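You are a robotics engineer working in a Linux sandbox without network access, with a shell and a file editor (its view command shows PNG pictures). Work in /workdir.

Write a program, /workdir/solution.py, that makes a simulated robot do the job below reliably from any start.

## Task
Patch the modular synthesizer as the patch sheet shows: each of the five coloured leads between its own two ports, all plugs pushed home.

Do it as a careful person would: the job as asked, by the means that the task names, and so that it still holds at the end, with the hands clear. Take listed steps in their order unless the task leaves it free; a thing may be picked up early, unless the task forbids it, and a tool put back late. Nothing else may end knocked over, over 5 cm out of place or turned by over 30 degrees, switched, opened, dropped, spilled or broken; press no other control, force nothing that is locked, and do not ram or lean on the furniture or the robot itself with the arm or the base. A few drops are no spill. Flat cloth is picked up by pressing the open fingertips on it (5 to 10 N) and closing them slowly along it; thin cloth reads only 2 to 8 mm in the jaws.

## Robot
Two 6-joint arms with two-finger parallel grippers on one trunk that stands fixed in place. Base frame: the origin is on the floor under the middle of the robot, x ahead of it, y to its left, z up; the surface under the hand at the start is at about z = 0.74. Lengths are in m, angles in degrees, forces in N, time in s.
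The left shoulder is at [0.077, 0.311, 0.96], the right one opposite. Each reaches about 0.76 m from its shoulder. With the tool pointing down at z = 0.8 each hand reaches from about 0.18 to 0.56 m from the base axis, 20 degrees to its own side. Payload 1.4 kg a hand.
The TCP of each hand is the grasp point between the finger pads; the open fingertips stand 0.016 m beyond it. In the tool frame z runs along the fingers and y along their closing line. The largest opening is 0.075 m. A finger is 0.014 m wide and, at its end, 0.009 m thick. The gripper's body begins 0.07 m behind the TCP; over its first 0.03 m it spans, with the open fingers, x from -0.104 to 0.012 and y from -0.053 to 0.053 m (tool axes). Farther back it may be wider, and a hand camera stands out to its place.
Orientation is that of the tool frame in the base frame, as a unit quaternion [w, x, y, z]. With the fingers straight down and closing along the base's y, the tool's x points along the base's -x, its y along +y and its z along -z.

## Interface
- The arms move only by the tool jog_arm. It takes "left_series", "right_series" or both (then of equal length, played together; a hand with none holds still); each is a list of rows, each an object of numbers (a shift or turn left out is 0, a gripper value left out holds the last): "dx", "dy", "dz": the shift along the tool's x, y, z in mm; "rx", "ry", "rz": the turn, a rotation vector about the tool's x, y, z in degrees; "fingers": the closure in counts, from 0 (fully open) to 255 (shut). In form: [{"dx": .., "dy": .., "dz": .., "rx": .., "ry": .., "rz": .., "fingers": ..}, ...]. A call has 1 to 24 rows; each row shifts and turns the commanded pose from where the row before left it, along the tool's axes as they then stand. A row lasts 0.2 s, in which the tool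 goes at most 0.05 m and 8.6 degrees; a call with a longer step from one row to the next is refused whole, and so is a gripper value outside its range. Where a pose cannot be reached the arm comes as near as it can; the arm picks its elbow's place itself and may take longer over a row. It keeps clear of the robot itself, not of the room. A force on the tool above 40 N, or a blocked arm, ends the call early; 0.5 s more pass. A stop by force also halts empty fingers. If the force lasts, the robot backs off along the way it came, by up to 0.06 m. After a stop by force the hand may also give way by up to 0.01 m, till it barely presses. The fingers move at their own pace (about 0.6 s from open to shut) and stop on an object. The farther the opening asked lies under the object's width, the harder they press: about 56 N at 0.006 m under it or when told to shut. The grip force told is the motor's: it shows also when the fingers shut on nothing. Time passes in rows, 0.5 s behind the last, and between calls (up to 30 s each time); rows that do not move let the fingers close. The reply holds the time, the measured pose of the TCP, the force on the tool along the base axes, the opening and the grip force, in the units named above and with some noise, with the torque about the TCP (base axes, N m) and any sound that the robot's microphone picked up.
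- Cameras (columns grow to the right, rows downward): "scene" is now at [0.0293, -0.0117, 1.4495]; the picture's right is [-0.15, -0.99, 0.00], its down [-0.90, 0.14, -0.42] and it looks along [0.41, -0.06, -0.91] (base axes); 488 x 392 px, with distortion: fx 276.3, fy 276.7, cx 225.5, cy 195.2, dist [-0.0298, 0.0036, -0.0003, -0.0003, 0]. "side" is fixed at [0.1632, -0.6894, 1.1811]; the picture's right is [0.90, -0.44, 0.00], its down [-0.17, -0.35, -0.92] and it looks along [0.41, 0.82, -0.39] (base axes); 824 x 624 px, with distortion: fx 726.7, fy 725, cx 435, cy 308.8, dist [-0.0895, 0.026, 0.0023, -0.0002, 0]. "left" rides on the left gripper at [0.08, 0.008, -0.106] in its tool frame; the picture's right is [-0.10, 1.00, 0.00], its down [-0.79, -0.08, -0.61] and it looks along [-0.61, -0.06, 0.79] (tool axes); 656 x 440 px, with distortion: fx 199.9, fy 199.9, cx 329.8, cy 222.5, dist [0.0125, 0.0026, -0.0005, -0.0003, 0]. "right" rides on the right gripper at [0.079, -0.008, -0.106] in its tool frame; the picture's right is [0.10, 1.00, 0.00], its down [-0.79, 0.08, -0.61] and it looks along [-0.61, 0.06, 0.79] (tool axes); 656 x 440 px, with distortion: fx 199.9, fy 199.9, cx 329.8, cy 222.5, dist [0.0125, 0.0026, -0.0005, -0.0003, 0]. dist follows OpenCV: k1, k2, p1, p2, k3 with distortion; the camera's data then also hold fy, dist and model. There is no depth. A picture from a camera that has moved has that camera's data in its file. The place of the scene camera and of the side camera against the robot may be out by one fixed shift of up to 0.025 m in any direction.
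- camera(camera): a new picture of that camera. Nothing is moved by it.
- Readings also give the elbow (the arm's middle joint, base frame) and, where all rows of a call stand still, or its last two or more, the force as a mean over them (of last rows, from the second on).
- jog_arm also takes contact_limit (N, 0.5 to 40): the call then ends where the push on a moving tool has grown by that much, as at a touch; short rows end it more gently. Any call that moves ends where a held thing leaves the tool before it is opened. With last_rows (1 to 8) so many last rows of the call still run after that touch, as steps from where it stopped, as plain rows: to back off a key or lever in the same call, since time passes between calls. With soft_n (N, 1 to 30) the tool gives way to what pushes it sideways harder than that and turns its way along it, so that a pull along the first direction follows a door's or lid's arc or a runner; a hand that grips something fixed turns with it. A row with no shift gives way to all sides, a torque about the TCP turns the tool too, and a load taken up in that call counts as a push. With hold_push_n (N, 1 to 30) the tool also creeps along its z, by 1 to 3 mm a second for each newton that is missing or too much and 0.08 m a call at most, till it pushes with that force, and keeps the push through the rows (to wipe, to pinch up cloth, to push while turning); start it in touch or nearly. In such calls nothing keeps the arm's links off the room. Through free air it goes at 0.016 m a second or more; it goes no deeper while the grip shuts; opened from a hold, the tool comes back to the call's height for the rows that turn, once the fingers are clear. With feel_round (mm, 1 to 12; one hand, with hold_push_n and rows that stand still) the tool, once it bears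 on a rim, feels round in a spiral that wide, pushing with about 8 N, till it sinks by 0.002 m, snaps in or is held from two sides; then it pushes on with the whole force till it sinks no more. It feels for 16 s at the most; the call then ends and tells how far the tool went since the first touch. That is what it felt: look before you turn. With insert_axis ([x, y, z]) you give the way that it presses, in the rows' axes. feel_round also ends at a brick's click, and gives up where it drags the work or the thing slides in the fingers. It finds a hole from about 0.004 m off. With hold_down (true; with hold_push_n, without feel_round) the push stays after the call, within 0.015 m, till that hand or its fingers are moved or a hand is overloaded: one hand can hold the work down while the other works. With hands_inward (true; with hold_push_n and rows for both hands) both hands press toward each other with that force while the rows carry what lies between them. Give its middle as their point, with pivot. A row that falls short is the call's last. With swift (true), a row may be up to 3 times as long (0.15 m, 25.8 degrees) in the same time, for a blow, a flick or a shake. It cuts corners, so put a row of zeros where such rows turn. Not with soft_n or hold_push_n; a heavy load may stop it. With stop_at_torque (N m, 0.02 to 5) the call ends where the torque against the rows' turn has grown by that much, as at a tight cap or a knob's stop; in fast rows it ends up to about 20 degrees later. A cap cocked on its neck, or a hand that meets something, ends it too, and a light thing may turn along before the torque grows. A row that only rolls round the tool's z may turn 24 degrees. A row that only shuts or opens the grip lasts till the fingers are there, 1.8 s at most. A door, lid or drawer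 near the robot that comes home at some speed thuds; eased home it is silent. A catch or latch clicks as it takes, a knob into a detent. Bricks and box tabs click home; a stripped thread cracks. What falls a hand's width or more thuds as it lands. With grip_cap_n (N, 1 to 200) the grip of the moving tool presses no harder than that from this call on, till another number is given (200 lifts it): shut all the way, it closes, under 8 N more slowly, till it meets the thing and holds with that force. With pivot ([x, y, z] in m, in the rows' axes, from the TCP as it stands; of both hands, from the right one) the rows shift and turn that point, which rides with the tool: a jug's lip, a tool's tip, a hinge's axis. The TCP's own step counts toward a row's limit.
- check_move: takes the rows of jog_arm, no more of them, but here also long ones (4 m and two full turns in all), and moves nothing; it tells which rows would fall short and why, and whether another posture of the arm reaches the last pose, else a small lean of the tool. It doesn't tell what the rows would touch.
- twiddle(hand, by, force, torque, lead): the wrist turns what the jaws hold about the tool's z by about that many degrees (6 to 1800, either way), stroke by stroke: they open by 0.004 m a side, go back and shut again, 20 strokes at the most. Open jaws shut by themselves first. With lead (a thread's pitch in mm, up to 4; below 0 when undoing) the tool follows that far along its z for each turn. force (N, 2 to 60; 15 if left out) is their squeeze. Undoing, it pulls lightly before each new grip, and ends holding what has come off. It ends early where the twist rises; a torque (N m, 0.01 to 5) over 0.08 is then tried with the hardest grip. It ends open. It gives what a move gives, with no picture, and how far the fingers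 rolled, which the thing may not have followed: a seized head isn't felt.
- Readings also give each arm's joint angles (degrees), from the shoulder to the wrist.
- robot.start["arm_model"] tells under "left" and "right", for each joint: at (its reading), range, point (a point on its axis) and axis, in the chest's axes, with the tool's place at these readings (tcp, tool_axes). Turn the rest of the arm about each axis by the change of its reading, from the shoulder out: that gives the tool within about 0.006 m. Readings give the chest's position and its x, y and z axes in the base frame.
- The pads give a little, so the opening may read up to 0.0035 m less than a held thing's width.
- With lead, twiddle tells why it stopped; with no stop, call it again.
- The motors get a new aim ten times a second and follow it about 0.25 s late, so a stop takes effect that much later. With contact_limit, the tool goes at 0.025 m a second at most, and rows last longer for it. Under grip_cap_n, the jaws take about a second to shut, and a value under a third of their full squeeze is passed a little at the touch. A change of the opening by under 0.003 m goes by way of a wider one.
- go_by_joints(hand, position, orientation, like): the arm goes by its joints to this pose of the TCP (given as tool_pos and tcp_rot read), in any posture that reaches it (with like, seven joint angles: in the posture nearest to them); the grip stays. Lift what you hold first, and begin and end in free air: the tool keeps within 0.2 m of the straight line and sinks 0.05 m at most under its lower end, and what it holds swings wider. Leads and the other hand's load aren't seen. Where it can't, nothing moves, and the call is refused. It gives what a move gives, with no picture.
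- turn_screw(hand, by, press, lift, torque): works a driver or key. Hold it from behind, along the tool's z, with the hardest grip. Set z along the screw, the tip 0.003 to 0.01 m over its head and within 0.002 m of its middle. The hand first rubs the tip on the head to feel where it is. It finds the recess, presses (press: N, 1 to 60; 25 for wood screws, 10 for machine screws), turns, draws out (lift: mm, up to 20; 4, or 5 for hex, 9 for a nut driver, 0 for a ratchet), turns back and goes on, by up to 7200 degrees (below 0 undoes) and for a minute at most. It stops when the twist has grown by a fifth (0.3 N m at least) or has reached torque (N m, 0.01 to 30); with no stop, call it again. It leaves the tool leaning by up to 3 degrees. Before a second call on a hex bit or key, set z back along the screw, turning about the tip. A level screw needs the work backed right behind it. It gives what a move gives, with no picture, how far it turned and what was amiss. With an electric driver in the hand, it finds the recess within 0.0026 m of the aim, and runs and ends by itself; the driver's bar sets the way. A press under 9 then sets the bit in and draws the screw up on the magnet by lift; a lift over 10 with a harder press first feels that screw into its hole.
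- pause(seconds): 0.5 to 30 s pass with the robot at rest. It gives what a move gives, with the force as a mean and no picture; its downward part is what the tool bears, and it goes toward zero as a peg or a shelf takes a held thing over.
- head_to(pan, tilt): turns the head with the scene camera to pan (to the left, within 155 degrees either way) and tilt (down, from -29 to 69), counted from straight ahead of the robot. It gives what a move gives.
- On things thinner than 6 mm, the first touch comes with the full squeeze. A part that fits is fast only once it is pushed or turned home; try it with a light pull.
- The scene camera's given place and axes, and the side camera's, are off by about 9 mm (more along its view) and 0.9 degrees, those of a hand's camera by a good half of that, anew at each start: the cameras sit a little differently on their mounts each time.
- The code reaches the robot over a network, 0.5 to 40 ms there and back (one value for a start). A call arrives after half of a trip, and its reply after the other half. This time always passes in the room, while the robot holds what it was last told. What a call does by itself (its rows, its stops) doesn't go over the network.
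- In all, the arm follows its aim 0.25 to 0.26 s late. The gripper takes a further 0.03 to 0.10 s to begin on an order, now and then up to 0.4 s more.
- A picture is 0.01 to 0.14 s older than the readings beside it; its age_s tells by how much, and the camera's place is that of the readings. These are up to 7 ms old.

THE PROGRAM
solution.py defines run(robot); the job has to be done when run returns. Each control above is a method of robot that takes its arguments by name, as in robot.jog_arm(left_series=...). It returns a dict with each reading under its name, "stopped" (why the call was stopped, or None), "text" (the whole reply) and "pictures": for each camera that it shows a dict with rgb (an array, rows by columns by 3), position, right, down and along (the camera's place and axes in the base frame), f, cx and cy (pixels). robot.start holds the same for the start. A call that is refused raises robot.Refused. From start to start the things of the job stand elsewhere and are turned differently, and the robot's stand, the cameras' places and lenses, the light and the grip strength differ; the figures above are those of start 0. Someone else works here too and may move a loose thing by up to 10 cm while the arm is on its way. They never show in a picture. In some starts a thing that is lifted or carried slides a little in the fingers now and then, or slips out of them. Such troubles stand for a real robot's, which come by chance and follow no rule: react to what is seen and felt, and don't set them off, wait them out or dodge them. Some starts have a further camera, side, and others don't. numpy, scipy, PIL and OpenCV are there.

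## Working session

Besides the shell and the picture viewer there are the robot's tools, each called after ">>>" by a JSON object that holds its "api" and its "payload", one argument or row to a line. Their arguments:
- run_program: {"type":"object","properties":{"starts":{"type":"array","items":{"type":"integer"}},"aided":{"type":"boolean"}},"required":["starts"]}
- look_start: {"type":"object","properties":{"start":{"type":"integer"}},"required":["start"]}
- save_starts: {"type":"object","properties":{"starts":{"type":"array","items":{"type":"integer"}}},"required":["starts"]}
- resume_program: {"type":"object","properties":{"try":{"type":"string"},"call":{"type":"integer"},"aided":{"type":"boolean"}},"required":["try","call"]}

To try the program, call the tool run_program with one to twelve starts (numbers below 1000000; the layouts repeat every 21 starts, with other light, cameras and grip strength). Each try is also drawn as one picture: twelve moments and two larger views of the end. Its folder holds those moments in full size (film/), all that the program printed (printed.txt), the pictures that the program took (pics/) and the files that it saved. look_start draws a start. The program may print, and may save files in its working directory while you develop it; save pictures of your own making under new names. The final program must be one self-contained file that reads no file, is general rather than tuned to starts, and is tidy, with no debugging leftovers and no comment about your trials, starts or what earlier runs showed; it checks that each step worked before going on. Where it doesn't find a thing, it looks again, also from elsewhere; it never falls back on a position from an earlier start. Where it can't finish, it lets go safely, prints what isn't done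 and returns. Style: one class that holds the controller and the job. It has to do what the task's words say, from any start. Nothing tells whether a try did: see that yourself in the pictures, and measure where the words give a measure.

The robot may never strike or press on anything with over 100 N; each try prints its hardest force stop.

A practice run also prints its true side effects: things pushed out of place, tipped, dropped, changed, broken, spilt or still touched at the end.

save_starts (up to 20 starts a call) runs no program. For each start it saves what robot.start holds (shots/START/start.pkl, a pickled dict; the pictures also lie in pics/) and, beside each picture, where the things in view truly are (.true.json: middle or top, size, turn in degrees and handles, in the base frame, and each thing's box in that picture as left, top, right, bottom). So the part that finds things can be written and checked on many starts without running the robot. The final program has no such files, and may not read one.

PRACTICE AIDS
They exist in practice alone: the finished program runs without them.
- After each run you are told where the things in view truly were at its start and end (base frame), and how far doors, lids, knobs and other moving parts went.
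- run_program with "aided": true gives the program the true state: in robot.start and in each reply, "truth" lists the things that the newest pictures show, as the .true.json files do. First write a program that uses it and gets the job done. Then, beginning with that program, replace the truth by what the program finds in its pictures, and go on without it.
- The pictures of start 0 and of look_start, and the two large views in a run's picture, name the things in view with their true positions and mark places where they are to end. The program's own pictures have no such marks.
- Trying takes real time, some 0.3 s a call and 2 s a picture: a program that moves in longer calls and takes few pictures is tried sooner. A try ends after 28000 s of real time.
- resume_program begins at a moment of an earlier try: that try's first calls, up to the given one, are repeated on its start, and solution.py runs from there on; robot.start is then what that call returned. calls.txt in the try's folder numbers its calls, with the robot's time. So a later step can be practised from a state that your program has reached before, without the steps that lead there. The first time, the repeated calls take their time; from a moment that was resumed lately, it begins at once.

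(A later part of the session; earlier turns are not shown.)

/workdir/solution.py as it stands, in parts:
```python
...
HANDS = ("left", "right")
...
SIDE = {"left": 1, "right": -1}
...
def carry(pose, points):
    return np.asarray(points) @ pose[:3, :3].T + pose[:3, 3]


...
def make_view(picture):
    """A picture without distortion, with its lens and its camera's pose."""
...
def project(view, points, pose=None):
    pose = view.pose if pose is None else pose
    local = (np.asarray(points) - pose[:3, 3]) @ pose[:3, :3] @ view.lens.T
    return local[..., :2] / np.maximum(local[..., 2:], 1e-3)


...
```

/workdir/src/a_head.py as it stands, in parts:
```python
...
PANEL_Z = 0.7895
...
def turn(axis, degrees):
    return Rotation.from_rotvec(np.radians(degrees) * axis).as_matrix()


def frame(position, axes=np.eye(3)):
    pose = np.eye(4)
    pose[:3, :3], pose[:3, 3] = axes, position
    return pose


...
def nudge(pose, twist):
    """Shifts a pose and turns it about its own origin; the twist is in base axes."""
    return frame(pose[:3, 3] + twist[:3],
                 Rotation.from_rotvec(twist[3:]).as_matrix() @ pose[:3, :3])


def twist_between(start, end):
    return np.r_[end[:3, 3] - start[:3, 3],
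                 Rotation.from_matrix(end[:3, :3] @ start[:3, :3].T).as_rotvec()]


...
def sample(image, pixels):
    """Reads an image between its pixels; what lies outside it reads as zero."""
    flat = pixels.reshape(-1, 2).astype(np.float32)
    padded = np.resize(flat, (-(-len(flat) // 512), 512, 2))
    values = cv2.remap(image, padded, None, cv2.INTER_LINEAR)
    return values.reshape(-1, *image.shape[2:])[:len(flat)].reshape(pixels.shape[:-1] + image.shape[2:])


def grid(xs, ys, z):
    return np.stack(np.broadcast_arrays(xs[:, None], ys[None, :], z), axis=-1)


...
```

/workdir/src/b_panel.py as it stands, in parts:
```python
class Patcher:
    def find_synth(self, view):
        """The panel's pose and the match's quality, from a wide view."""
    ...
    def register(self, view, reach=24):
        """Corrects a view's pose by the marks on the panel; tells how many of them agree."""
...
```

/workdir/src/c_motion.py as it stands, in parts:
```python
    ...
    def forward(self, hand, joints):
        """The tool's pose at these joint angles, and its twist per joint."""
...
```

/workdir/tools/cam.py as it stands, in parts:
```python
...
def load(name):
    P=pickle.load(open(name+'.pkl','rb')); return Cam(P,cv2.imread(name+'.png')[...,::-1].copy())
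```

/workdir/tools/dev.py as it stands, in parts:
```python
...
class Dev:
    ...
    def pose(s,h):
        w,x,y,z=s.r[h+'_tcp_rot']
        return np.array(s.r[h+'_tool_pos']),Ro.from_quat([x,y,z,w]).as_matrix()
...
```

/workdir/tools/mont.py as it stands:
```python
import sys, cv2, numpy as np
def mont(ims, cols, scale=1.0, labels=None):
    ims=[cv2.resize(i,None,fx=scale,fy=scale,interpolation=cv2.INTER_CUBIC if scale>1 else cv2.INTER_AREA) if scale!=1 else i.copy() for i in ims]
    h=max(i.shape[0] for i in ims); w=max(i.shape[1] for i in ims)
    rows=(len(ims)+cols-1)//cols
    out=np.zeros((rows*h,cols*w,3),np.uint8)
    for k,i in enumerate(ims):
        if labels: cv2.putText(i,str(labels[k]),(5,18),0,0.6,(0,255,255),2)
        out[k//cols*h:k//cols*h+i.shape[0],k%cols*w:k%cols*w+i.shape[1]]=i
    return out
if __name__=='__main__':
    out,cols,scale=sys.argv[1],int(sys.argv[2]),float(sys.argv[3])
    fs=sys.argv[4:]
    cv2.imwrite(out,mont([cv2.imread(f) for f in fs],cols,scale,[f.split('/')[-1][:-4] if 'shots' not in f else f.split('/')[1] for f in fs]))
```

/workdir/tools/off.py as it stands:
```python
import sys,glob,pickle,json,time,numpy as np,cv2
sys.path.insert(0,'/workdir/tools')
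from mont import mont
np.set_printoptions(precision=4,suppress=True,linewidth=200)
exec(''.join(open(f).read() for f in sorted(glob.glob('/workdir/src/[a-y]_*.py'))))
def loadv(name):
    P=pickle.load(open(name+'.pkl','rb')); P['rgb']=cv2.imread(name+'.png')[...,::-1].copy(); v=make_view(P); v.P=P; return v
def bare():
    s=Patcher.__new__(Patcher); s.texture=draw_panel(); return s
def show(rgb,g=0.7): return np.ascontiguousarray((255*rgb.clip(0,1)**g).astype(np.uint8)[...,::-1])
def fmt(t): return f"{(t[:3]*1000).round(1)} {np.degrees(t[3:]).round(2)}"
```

```bash
cd /workdir; ls -la --time-style=full-iso runs/017_start13/00[01]* runs/017_start14/00[01]*.png runs/017_start1[34]/032*.png| cut -c30-; head -4 runs/017_start13/printed.txt | cut -c1-400; cat > /tmp/t.py <<'E'
exec(open('/workdir/tools/off.py').read())
for run,k in(('017_start13',13),('017_start14',14)):
  st=pickle.load(open(f'shots/{k}/start.pkl','rb')); s=Patcher(SimpleNamespace(start=st))
  fs=sorted(glob.glob(f'runs/{run}/0*.pkl')); v=loadv(fs[0][:-4])
  tr=[t for f in fs for t in pickle.load(open(f,'rb'))['truth'] if t['name']=='modular synthesizer']
  if tr: s.synth=frame([*tr[0]['centre'][:2],PANEL_Z],turn(Z,tr[0]['yaw']+90)); print(tr[0]['centre'],tr[0]['yaw'])
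  else: s.synth=s.find_synth(v)[0]
  last={}
  for f in fs[1:]:
    v=loadv(f[:-4]); h=f.split('_')[-2]; p0=v.pose; v.pose=nudge(p0,last.get(h,np.zeros(6))); n=s.register(v)
    t=twist_between(p0,v.pose)
    if n>=5: last[h]=t
    T=v.pose@np.linalg.inv(p0)@v.P['read']; e=twist_between(v.P['read'],T); J=s.forward(h,v.P['joints'])[1]
    print(f[-18:-4],n,fmt(e),'dq',np.degrees(np.linalg.solve(J,e)).round(1),round(v.pose[2,3]-PANEL_Z,3),np.median(v.misses).round(2) if n else '')
E
python3 /tmp/t.py
```

```text
55 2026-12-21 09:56:59.603773373 +0000 runs/017_start13/000_scene_.pkl
88 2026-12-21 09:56:59.595773373 +0000 runs/017_start13/000_scene_.png
41 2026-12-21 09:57:03.172122283 +0000 runs/017_start13/001_left_park.pkl
16 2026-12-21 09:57:03.167773496 +0000 runs/017_start13/001_left_park.png
96 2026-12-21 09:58:31.435776538 +0000 runs/017_start13/032_right_port.png
29 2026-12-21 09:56:58.875773348 +0000 runs/017_start14/000_scene_.png
69 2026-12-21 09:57:02.787773483 +0000 runs/017_start14/001_left_park.png
27 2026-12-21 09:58:28.711776444 +0000 runs/017_start14/032_right_port.png
2.4 ['time: 2.4', 'chest position: [0.0, 0.0, 0.96]', 'chest axes: [[1.0, 0.0001, 0.0], [-0.0001, 1.0, 0.0], [0.0, 0.0, 1.0]]', 'head pan, tilt: [-4.7, 61.7]']
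left cmd-read q [-0.1  -0.26  0.2   0.11 -0.35 -0.08] mm [-1.4 -0.5  0.4] [ 0.  5. 99. 71. 90.  0.] [ 1.8 -0.2  0.2]
4.0 ['time: 4.0', 'chest position: [0.0, 0.0, 0.96]', 'chest axes: [[1.0, 0.0, 0.0], [0.0, 1.0, 0.0], [0.0, 0.0, 1.0]]', 'head pan, tilt: [-4.7, 61.7]']
right cmd-read q [-0.21  0.12  0.34 -0.3  -0.13 -0.09] mm [-0.1 -0.7 -2. ] [ 0.  4. 99. 72. 90.  0.] [-0.2  0.5  0.3]
[0.559, -0.122, 0.766] -87.0
/001_left_park 13 [ 4.   2.2 -6.6] [-2.38  2.41 -1.11] dq [-1.7  3.1 -1.6  0.9 -2.6 -2.5] 0.286 0.12
rt13/002_left_ 9 [ 2.1  9.4 -2.4] [-1.02  2.66 -0.93] dq [-2.1  2.2 -2.5  2.7 -2.2 -2.7] 0.253 0.1
rt13/003_left_ 7 [ 5.4 14.8 -4.9] [ 0.23  3.45 -1.4 ] dq [-3.   1.7 -1.6  2.2 -2.8 -3.9] 0.156 0.06
rt13/004_left_ 5 [ 7.  12.8 -4.5] [ 0.2   3.37 -1.56] dq [-2.8  2.1 -2.5  2.6 -2.8 -3.9] 0.096 0.15
rt13/005_left_ 5 [ 8.1 13.7 -5.7] [ 0.21  3.47 -1.76] dq [-3.1  2.3 -2.7  2.6 -2.9 -4.4] 0.076 0.13
rt13/006_left_ 11 [-6.5 12.6 -5.9] [1.99 2.29 0.11] dq [-1.2 -1.6  0.6  4.2 -0.7 -0.9] 0.049 0.48
rt13/007_left_ 13 [ 9.4 11.4 -6.9] [ 1.49  1.7  -2.19] dq [-3.3  1.3 -2.3  3.9 -4.5 -3.2] 0.047 0.19
rt13/008_left_ 8 [-0.9 23.1 -3.6] [ 0.59  1.63 -1.93] dq [-3.9 -0.9  0.6  4.3 -4.7 -4.1] 0.029 0.45
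/009_left_port 14 [ 10.5  12.1 -10.7] [ 2.6   1.72 -1.72] dq [-2.3  1.5 -2.   3.  -3.  -2.8] 0.056 0.07
/010_left_port 11 [  9.1  10.9 -10.4] [ 2.39  1.9  -1.72] dq [-1.9  1.8 -2.9  3.8 -2.7 -2.5] 0.055 0.1
/011_left_port 12 [  8.7  10.7 -10.7] [ 2.47  2.02 -1.78] dq [-1.8  1.7 -3.   4.  -2.7 -2.5] 0.027 0.16
/012_left_port 11 [  9.   10.8 -10.6] [ 2.43  1.95 -1.68] dq [-1.8  1.8 -3.   4.  -2.6 -2.5] 0.025 0.12
/013_left_port 11 [  9.   10.8 -11.2] [ 2.42  2.02 -1.78] dq [-1.9  1.9 -3.1  4.  -2.8 -2.5] 0.024 0.28
/014_left_port 12 [ 10.4  13.1 -11.1] [ 2.44  1.99 -1.56] dq [-2.1  1.8 -3.   3.9 -2.8 -2.5] 0.024 0.17
/015_left_port 11 [  9.8  12.4 -11.7] [ 2.45  2.02 -1.69] dq [-2.1  1.9 -3.   3.9 -2.8 -2.6] 0.025 0.1
/016_left_port 10 [ 10.8  12.2 -11.3] [ 2.55  2.05 -1.58] dq [-2.2  1.7 -2.7  3.8 -2.9 -2.6] 0.016 0.23
017_right_park 13 [-3.1  3.7 -0.3] [ 3.22 -0.8  -3.9 ] dq [-1.5 -1.4  1.5 -0.9 -3.   2.7] 0.289 0.17
t13/018_right_ 14 [-6.3  0.  -2.4] [ 3.32  0.45 -3.66] dq [-1.4 -1.8  3.1 -1.7 -2.9  2.9] 0.248 0.16
t13/019_right_ 7 [-4.5 -1.  -4.5] [ 2.69  1.11 -3.21] dq [-0.9 -1.1  2.8 -2.  -2.3  2.9] 0.153 0.07
t13/020_right_ 5 [-4.4 -2.  -2.3] [ 2.65  2.02 -3.36] dq [-1.2 -0.6  1.6 -0.6 -2.8  2.8] 0.098 0.03
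t13/021_right_ 4 [-4.4 -1.9 -2.3] [ 2.65  2.02 -3.36] dq [-1.2 -0.5  1.5 -0.6 -2.8  2.8] 0.077 0.06
t13/022_right_ 6 [-3.1 -3.6 -6. ] [2.63 2.25 0.44] dq [-2.   1.2  1.3 -2.4 -4.   1.5] 0.041 0.13
t13/023_right_ 8 [-4.8 -4.4 -3.3] [ 2.58  2.78 -0.3 ] dq [-1.5 -0.1  1.4 -1.1 -3.   2.6] 0.046 0.08
t13/024_right_ 6 [-7.1 -4.9 -1.6] [ 2.03  3.53 -0.54] dq [-1.3 -0.2  1.2 -0.4 -2.8  2.7] 0.026 0.09
025_right_port 14 [-4.8 -0.9 -1.5] [3.93 1.68 0.29] dq [-1.6 -0.   0.9 -0.8 -3.9  2.5] 0.052 0.32
026_right_port 12 [-4.7 -1.5 -0.9] [3.95 1.48 0.14] dq [-1.5 -0.2  1.1 -0.9 -3.6  2.7] 0.058 0.16
027_right_port 12 [-4.7 -1.6 -1.6] [3.88 1.84 0.04] dq [-1.4 -0.1  0.7 -0.4 -3.5  2.8] 0.029 0.18
028_right_port 12 [-4.3 -1.6 -1.2] [3.93 1.64 0.03] dq [-1.4 -0.   0.8 -0.7 -3.5  2.8] 0.027 0.14
029_right_port 13 [-3.8 -4.  -1.1] [ 3.92  1.59 -0.07] dq [-1.7 -0.1  0.9 -0.7 -3.7  2.7] 0.028 0.17
030_right_port 12 [-4.3 -1.5 -1.4] [3.91 1.71 0.04] dq [-1.4  0.   0.7 -0.6 -3.5  2.8] 0.025 0.22
031_right_port 13 [-4.1 -2.5 -2.1] [ 3.92  1.66 -0.  ] dq [-1.6  0.1  0.8 -0.8 -3.6  2.7] 0.028 0.22
032_right_port 14 [-4.1 -3.6 -1.6] [ 3.92  1.84 -0.28] dq [-1.8  0.   0.7 -0.5 -3.6  2.7] 0.019 0.23
[0.558, -0.041, 0.766] -87.0
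/001_left_park 13 [11.6  9.   1.9] [ 1.62 -0.78 -0.02] dq [-0.8  1.8 -2.5 -0.1  1.5 -1. ] 0.29 0.23
rt14/002_left_ 6 [11.5  2.2  2.6] [ 1.73 -1.27  0.45] dq [ 0.1  1.7 -2.9  0.5  2.1  0.2] 0.252 0.21
rt14/003_left_ 6 [12.2  4.8  1.7] [ 1.6  -1.15  0.2 ] dq [-0.8  1.3 -2.4  1.   1.8 -1. ] 0.154 0.16
rt14/004_left_ 4 [12.2  4.7  1.6] [ 1.6  -1.15  0.2 ] dq [-0.8  1.1 -2.3  1.1  1.8 -1. ] 0.095 0.01
rt14/005_left_ 3 [12.2  4.8  1.6] [ 1.6  -1.15  0.2 ] dq [-0.8  1.  -2.3  1.2  1.8 -1. ] 0.074 0.01
rt14/006_left_ 10 [13.4 -2.5  9.4] [ 0.64 -0.57  0.71] dq [-0.5 -0.3 -3.4  3.7  0.7 -0.6] 0.058 0.33
rt14/007_left_ 13 [10.6 -0.9  8.3] [ 0.7  -1.4   1.01] dq [-0.1 -0.3 -2.   1.7  1.5 -0.7] 0.058 0.16
rt14/008_left_ 10 [ 6.5 -6.6  7.5] [ 1.02 -1.19  1.46] dq [ 1.3 -0.7 -1.6  1.4  3.1  0.7] 0.039 0.15
/009_left_port 13 [10.1  1.6  8.4] [ 0.88 -1.28  0.97] dq [-0.3  0.1 -2.   1.3  1.3 -0.9] 0.067 0.06
/010_left_port 9 [9.3 0.4 8.7] [ 0.85 -1.12  0.95] dq [-0.1  0.3 -2.4  1.6  1.4 -0.6] 0.068 0.04
/011_left_port 11 [ 8.8 -0.6  8.1] [ 0.98 -1.05  0.83] dq [ 0.1  0.2 -2.4  1.8  1.5 -0.7] 0.039 0.11
/012_left_port 11 [ 9.1 -0.8  7.9] [ 0.89 -1.1   0.81] dq [ 0.1  0.3 -2.4  1.6  1.4 -0.7] 0.036 0.12
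/013_left_port 11 [ 9.1 -0.7  7.4] [ 0.93 -0.98  0.84] dq [ 0.1  0.4 -2.5  1.8  1.5 -0.6] 0.035 0.06
/014_left_port 11 [10.8  1.6  8. ] [ 0.92 -1.05  1.01] dq [-0.2  0.3 -2.5  1.8  1.4 -0.7] 0.035 0.09
/015_left_port 11 [10.2  1.4  7.2] [ 0.94 -1.07  1.03] dq [-0.2  0.4 -2.4  1.6  1.4 -0.7] 0.037 0.07
/016_left_port 12 [10.2  1.8  7.2] [ 0.92 -1.13  0.88] dq [-0.3  0.1 -2.   1.4  1.2 -0.9] 0.027 0.13
017_right_park 12 [-5.6  3.1  7.3] [-1.61 -2.77 -1.21] dq [ 1.4 -3.8  2.2 -1.2  1.8  2.4] 0.292 0.19
t14/018_right_ 14 [-1.9  5.6  2.3] [-0.65 -3.15 -0.97] dq [ 1.5 -2.9  3.5 -3.5  1.9  2.2] 0.247 0.23
t14/019_right_ 7 [ 0.7 10.   1.7] [-0.12 -2.73 -0.92] dq [ 1.8 -0.5  0.4 -1.7  2.3  2.4] 0.152 0.08
t14/020_right_ 5 [-1.   9.5  3.7] [-0.2  -2.48 -0.93] dq [ 1.9 -0.8  0.5 -1.2  2.2  2.4] 0.097 0.06
t14/021_right_ 4 [-0.9  9.5  3.7] [-0.2  -2.48 -0.93] dq [ 1.9 -0.8  0.5 -1.2  2.2  2.4] 0.077 0.16
t14/022_right_ 12 [-5.   5.6  8.5] [ 0.39 -1.88 -1.46] dq [ 2.5 -2.1  1.5 -1.5  3.7  1.6] 0.055 0.12
t14/023_right_ 10 [-4.4  4.   7.5] [ 0.49 -2.13 -1.61] dq [ 1.9 -1.6  1.9 -2.6  3.4  1.2] 0.054 0.08
t14/024_right_ 8 [-6.7  3.7  7.5] [ 0.05 -1.65 -1.85] dq [ 1.9 -2.5  2.9 -3.   3.4  2.1] 0.037 0.07
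025_right_port 14 [-6.   5.8  8.8] [ 0.31 -2.15 -1.22] dq [ 1.8 -2.   2.4 -2.6  2.9  1.1] 0.06 0.16
026_right_port 11 [-5.3  5.5  8.5] [ 0.27 -2.2  -1.26] dq [ 1.5 -1.9  2.7 -3.1  2.6  1. ] 0.063 0.07
027_right_port 13 [-5.7  4.4  8.2] [ 0.15 -2.07 -1.4 ] dq [ 1.4 -1.9  2.9 -3.1  2.7  1. ] 0.035 0.15
028_right_port 13 [-5.5  5.3  8.5] [ 0.18 -2.15 -1.4 ] dq [ 1.5 -1.9  2.8 -3.2  2.8  1.1] 0.033 0.15
029_right_port 13 [-4.8  2.9  8.5] [ 0.22 -2.14 -1.53] dq [ 1.2 -1.9  2.9 -3.2  2.6  1. ] 0.034 0.16
030_right_port 13 [-5.7  5.3  8.1] [ 0.16 -2.1  -1.33] dq [ 1.5 -1.8  2.9 -3.2  2.7  1. ] 0.03 0.2
031_right_port 13 [-5.3  4.4  7.8] [ 0.2  -2.12 -1.4 ] dq [ 1.4 -1.8  2.9 -3.3  2.6  1. ] 0.034 0.19
032_right_port 12 [-4.8  3.3  8.1] [ 0.22 -2.09 -1.64] dq [ 1.4 -1.7  2.6 -3.   2.9  1.1] 0.025 0.2
```

```bash
cd /workdir
cat > src/d_calib.py <<'E'

    def find_fingertips(self, views):
        """Where the two open fingertips show: they alone are dark in every view."""
        grey = np.max([view.grey / np.median(view.grey) for view in views], axis=0)
        cx, cy = views[0].lens[:2, 2].astype(int)
        top, left, zoom = cy - 70, cx - 100, 4
        grey = cv2.resize(grey[top:cy + 40, left:cx + 100], None, fx=zoom, fy=zoom, interpolation=cv2.INTER_CUBIC)
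        dark, light = np.percentile(grey[-30 * zoom:], 15), np.median(grey[:50 * zoom])
        _, labels = cv2.connectedComponents((grey < 0.55 * dark + 0.45 * light).astype(np.uint8))
        tips = []
        for first in (0, 100 * zoom):
            half = labels[:, first:first + 100 * zoom]
            counts = np.bincount(half[-1], minlength=2)
            rows, columns = np.nonzero(half == 1 + counts[1:].argmax())
            if not len(rows):
                return None
            apex = np.array([first + columns[rows < rows.min() + 2 * zoom].mean(), rows.min()])
            tips.append((apex + 0.5) / zoom - 0.5 + (left, top))
        return np.array(tips)
E
cat > /tmp/t.py <<'E'
exec(open('/workdir/tools/off.py').read())
s=bare(); D=[]
for k in range(21):
    st=pickle.load(open(f'shots/{k}/start.pkl','rb'))
    for h in HANDS:
        v=make_view(st['pictures'][h]); w,x,y,z=st[h+'_tcp_rot']; T=frame(st[h+'_tool_pos'],Rotation.from_quat([x,y,z,w]).as_matrix())
        t=s.find_fingertips([v]); nom=project(v,carry(T,[[0,g*.0375,.016] for g in(-1,1)]))
        d=t-nom; e=t[1]-t[0]; n=nom[1]-nom[0]; ang=np.degrees(np.arctan2(e[1],e[0])-np.arctan2(n[1],n[0])); sc=np.linalg.norm(e)/np.linalg.norm(n)
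        if abs(ang)<2.5 and .9<sc<1.2: D.append([*d.mean(0),ang,sc,SIDE[h]])
D=np.array(D); print(len(D),D.mean(0),D.std(0),np.median(D,0)); print(np.sort(D[:,3]).round(3)); print(np.sort(D[:,1]).round(1))
for run in('017_start13','017_start14'):
  for h in HANDS:
    vs=[loadv(f[:-4]) for f in sorted(glob.glob(f'runs/{run}/0*{h}*.pkl'))]
    print(s.find_fingertips(vs[:3]).ravel(),s.find_fingertips(vs[1:5]).ravel(),s.find_fingertips(vs).ravel())
E
python3 /tmp/t.py
```

```text
25 [-1.3033 -7.3782  0.0496  1.0824 -0.2   ] [5.775  5.3674 0.3495 0.064  0.9798] [-1.8894 -6.3697  0.1079  1.0933 -1.    ]
[0.917 0.964 0.993 1.014 1.033 1.04  1.049 1.057 1.059 1.073 1.086 1.092 1.093 1.097 1.099 1.102 1.111 1.111 1.112 1.14  1.141 1.143 1.168 1.168 1.197]
[-18.6 -15.2 -14.6 -13.6 -13.4 -13.2 -12.3 -10.5  -9.8  -9.3  -7.9  -6.4  -6.4  -6.2  -6.1  -5.   -4.8  -4.5  -3.3  -2.3  -0.8  -0.6  -0.5  -0.1   1. ]
[267.235  204.125  379.8564 195.375 ] [267.3051 204.125  379.877  195.375 ] [267.2985 204.125  379.8871 195.375 ]
[274.5987 198.375  385.2126 207.625 ] [274.6179 198.375  385.2458 207.625 ] [274.7388 198.375  385.1365 207.875 ]
[261.6592 193.375  381.3692 182.875 ] [261.7324 193.875  381.4012 182.875 ] [261.6468 193.375  381.2304 183.125 ]
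[271.1921 193.375  381.8871 203.125 ] [271.2817 193.375  381.8542 203.125 ] [271.1971 193.625  381.752  203.125 ]
```

```bash
cd /workdir; cat > /tmp/t.py <<'E'
exec(open('/workdir/tools/off.py').read())
s=bare()
a=s.find_fingertips([loadv(f[:-4]) for f in sorted(glob.glob('runs/004_start1/00*_right_*.pkl'))])
vs=[loadv(f[:-4]) for f in sorted(glob.glob('runs/005_start1/00*_right_*.pkl'))]
b=s.find_fingertips(vs); print(a,b,vs[0].P['read']['right_width'])
A=np.linalg.norm(a[1]-a[0]);B=np.linalg.norm(b[1]-b[0]); k=(A-B)/(75-30.6); print(A,B,'px/mm',k,'depth',199.9/k,'apex width',A/k)
# finger outline from side camera
v=loadv('runs/005_start1/004_side_touch'); r=v.P['read']; w,x,y,z=r['right_tcp_rot']; T=frame(r['right_tool_pos'],Rotation.from_quat([x,y,z,w]).as_matrix())
G=grid(np.arange(-0.13,0.03,0.00025),np.arange(0.12,-0.125,-0.00025),0.)
P=np.stack([G[...,1],G[...,2]-0.016,G[...,0]],-1)
im=show(sample(v.rgb,project(v,carry(T,P))),0.5)
for zz in range(-130,30,10): cv2.line(im,(0,(zz+130)*4),(15,(zz+130)*4),(0,255,0)); cv2.putText(im,str(zz),(18,(zz+130)*4+4),0,.4,(0,255,0))
for xx in range(120,-125,-10): cv2.line(im,((120-xx)*4,625),((120-xx)*4,640),(0,255,0)); cv2.putText(im,str(xx),((120-xx)*4-10,620),0,.35,(0,255,0))
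cv2.imwrite('v/a.png',im); print(v.pose[:3,3],T[:3,3])
E
python3 /tmp/t.py
```

```text
[[264.7398 198.875 ]
 [376.7852 207.875 ]] [[297.1977 201.375 ]
 [345.9562 205.375 ]] 0.0306
112.4062210792945 48.92226823548705 px/mm 1.429818757743411 depth 139.8079294437912 apex width 78.6157129849785
[ 0.2993 -0.7481  1.0397] [ 0.3925 -0.0851  0.7637]
```

View /workdir/v/a.png

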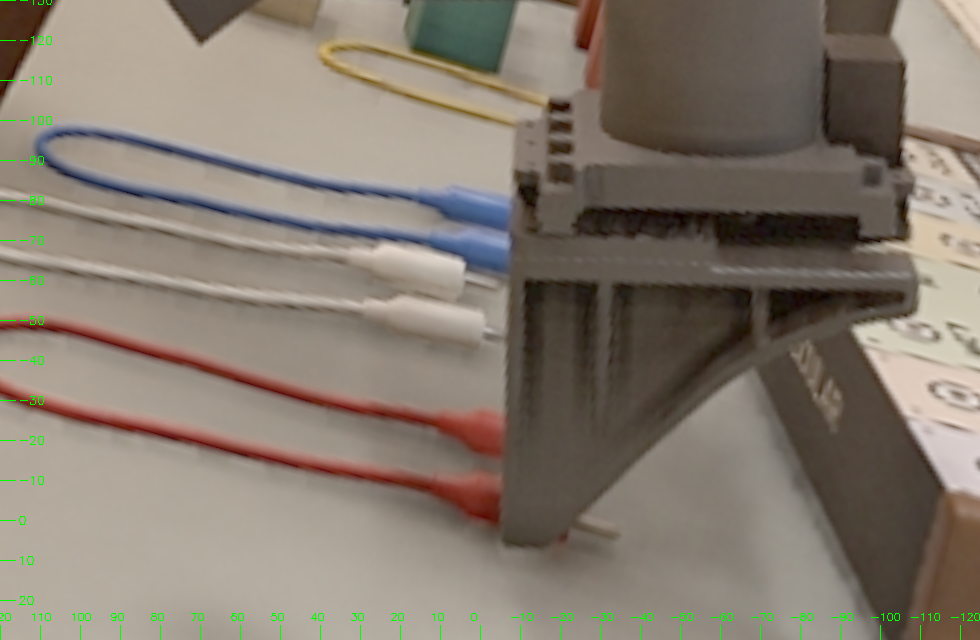

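```bash
cd /workdir && ls . src tools runs && wc -l src/* && cat src/a_head.py
```

```text
.:
e1.py
e2.py
pics
runs
shots
solution.py
src
start0
tools
v

runs:
003_start1
004_start1
005_start1
006_start1
007_start1
008_start1
009_start1
010_start1
011_start1
012_start1
013_start1
014_start1
015_start1
016_start1
017_start13
017_start14

src:
a_head.py
b_panel.py
c_motion.py
d_calib.py

tools:
arm.py
cam.py
dev.py
dev2.py
kin.py
mont.py
off.py
pan0.py
z3.py
zoom.py
  145 src/a_head.py
   83 src/b_panel.py
   79 src/c_motion.py
   19 src/d_calib.py
  326 total
"""Patches the modular synthesizer with two arms."""
from itertools import combinations
from types import SimpleNamespace

import cv2
import numpy as np
from scipy.optimize import least_squares
from scipy.spatial.transform import Rotation

X, Y, Z = np.eye(3)
HANDS = ("left", "right")
OTHER = {"left": "right", "right": "left"}
SIDE = {"left": 1, "right": -1}

TABLE_Z = 0.74
PANEL_Z = 0.7895

# The panel's ports from left to right, back row first, and the patch sheet's list.
PORT_NAMES = (
    "SEQUENCER PITCH", "OSCILLATOR PITCH", "WOBBLE SINE", "FILTER CUTOFF",
    "FILTER HIGH", "ENVELOPE GATE", "AMPLIFIER LEVEL",
    "SEQUENCER GATE", "OSCILLATOR RAMP", "WOBBLE SQUARE", "FILTER IN",
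    "FILTER LOW", "ENVELOPE OUT", "AMPLIFIER IN")
PORTS = {name: np.array([(-0.008, -0.052)[i // 7], 0.048 * (3 - i % 7), 0.0])
         for i, name in enumerate(PORT_NAMES)}
PATCH = {
    "red": ("SEQUENCER PITCH", "OSCILLATOR PITCH"),
    "green": ("WOBBLE SINE", "FILTER CUTOFF"),
    "yellow": ("OSCILLATOR RAMP", "FILTER IN"),
    "white": ("ENVELOPE OUT", "AMPLIFIER LEVEL"),
    "blue": ("FILTER LOW", "AMPLIFIER IN"),
}
KNOBS = [np.array([0.050, 0.048 * (3 - i), 0.0]) for i in range(7)]
TEXEL = 0.00025
TEXTURE_HALF = (0.095, 0.19)


def turn(axis, degrees):
    return Rotation.from_rotvec(np.radians(degrees) * axis).as_matrix()


def frame(position, axes=np.eye(3)):
    pose = np.eye(4)
    pose[:3, :3], pose[:3, 3] = axes, position
    return pose


def carry(pose, points):
    return np.asarray(points) @ pose[:3, :3].T + pose[:3, 3]


def nudge(pose, twist):
    """Shifts a pose and turns it about its own origin; the twist is in base axes."""
    return frame(pose[:3, 3] + twist[:3],
                 Rotation.from_rotvec(twist[3:]).as_matrix() @ pose[:3, :3])


def twist_between(start, end):
    return np.r_[end[:3, 3] - start[:3, 3],
                 Rotation.from_matrix(end[:3, :3] @ start[:3, :3].T).as_rotvec()]


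def tool_pose(position, yaw, pitch):
    """Fingers down, leaning by pitch toward the compass direction yaw."""
    return frame(position, turn(Z, yaw) @ turn(Y, 180 - pitch))


def heading(degrees):
    return turn(Z, degrees) @ X


def bearing(vector):
    return np.degrees(np.arctan2(vector[1], vector[0]))


def unit(vector):
    return vector / np.linalg.norm(vector, axis=-1, keepdims=True)


def blur(image, sigma):
    return cv2.GaussianBlur(image, (0, 0), sigma)


def make_view(picture):
    """A picture without distortion, with its lens and its camera's pose."""
    lens = np.array([[picture["f"], 0, picture["cx"]],
                     [0, picture.get("fy", picture["f"]), picture["cy"]], [0, 0, 1]])
    rgb = np.asarray(picture["rgb"], np.float32) / 255
    maps = cv2.initUndistortRectifyMap(lens, np.array(picture.get("dist", [0.0] * 5), float),
                                       None, lens, rgb.shape[1::-1], cv2.CV_32FC1)
    rgb = cv2.remap(rgb, *maps, cv2.INTER_CUBIC, borderMode=cv2.BORDER_REPLICATE).clip(0, 1)
    axes = np.array([picture["right"], picture["down"], picture["along"]]).T
    return SimpleNamespace(rgb=rgb, grey=rgb.mean(axis=2), lens=lens,
                           pose=frame(picture["position"], Rotation.from_matrix(axes).as_matrix()))


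def project(view, points, pose=None):
    pose = view.pose if pose is None else pose
    local = (np.asarray(points) - pose[:3, 3]) @ pose[:3, :3] @ view.lens.T
    return local[..., :2] / np.maximum(local[..., 2:], 1e-3)


def sample(image, pixels):
    """Reads an image between its pixels; what lies outside it reads as zero."""
    flat = pixels.reshape(-1, 2).astype(np.float32)
    padded = np.resize(flat, (-(-len(flat) // 512), 512, 2))
    values = cv2.remap(image, padded, None, cv2.INTER_LINEAR)
    return values.reshape(-1, *image.shape[2:])[:len(flat)].reshape(pixels.shape[:-1] + image.shape[2:])


def grid(xs, ys, z):
    return np.stack(np.broadcast_arrays(xs[:, None], ys[None, :], z), axis=-1)


def peak(scores):
    """The place (column, row) and height of a score map's best value."""
    row, column = np.unravel_index(scores.argmax(), scores.shape)
    place = np.array([column, row], float)
    for k, line, at in ((0, scores[row], column), (1, scores[:, column], row)):
        if 0 < at < len(line) - 1:
            a, b, c = line[at - 1:at + 2]
            place[k] += 0.5 * (a - c) / min(a - 2 * b + c, -1e-9)
    return place, scores[row, column]


def draw_panel():
    """The panel in grey, from above: rows run along its x, columns along its y."""
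    xs, ys = (np.arange(-half, half, TEXEL) for half in TEXTURE_HALF)
    x, y = xs[:, None], ys[None, :]
    texture = np.full((len(xs), len(ys)), 0.7, np.float32)
    for line in (0.12, 0.072, 0.024, -0.072, -0.12):
        texture[:, abs(ys - line) < 0.0005] = 0.25
    texture[abs(xs - 0.026) < 0.0058] = 0.25
    for name, (px, py, _) in PORTS.items():
        width = min(0.0033 * len(name.split()[1]), 0.0175)
        texture[(abs(x - px - 0.0165) < 0.0036) & (abs(y - py) < width)] = 0.48
        radius = np.hypot(x - px, y - py)
        for reach, shade in ((0.0087, 0.15), (0.0068, 0.75), (0.0021, 0.1)):
            texture[radius < reach] = shade
    for px, py, _ in KNOBS:
        texture[np.hypot(x - px - 0.002, y - py) < 0.008] = 0.15
    texture[:, abs(ys) > 0.168] = 0.28
    texture[xs < -0.0745] = 0.13
    texture[xs > 0.0745] = 0.5
    return blur(texture, 1.5)
```

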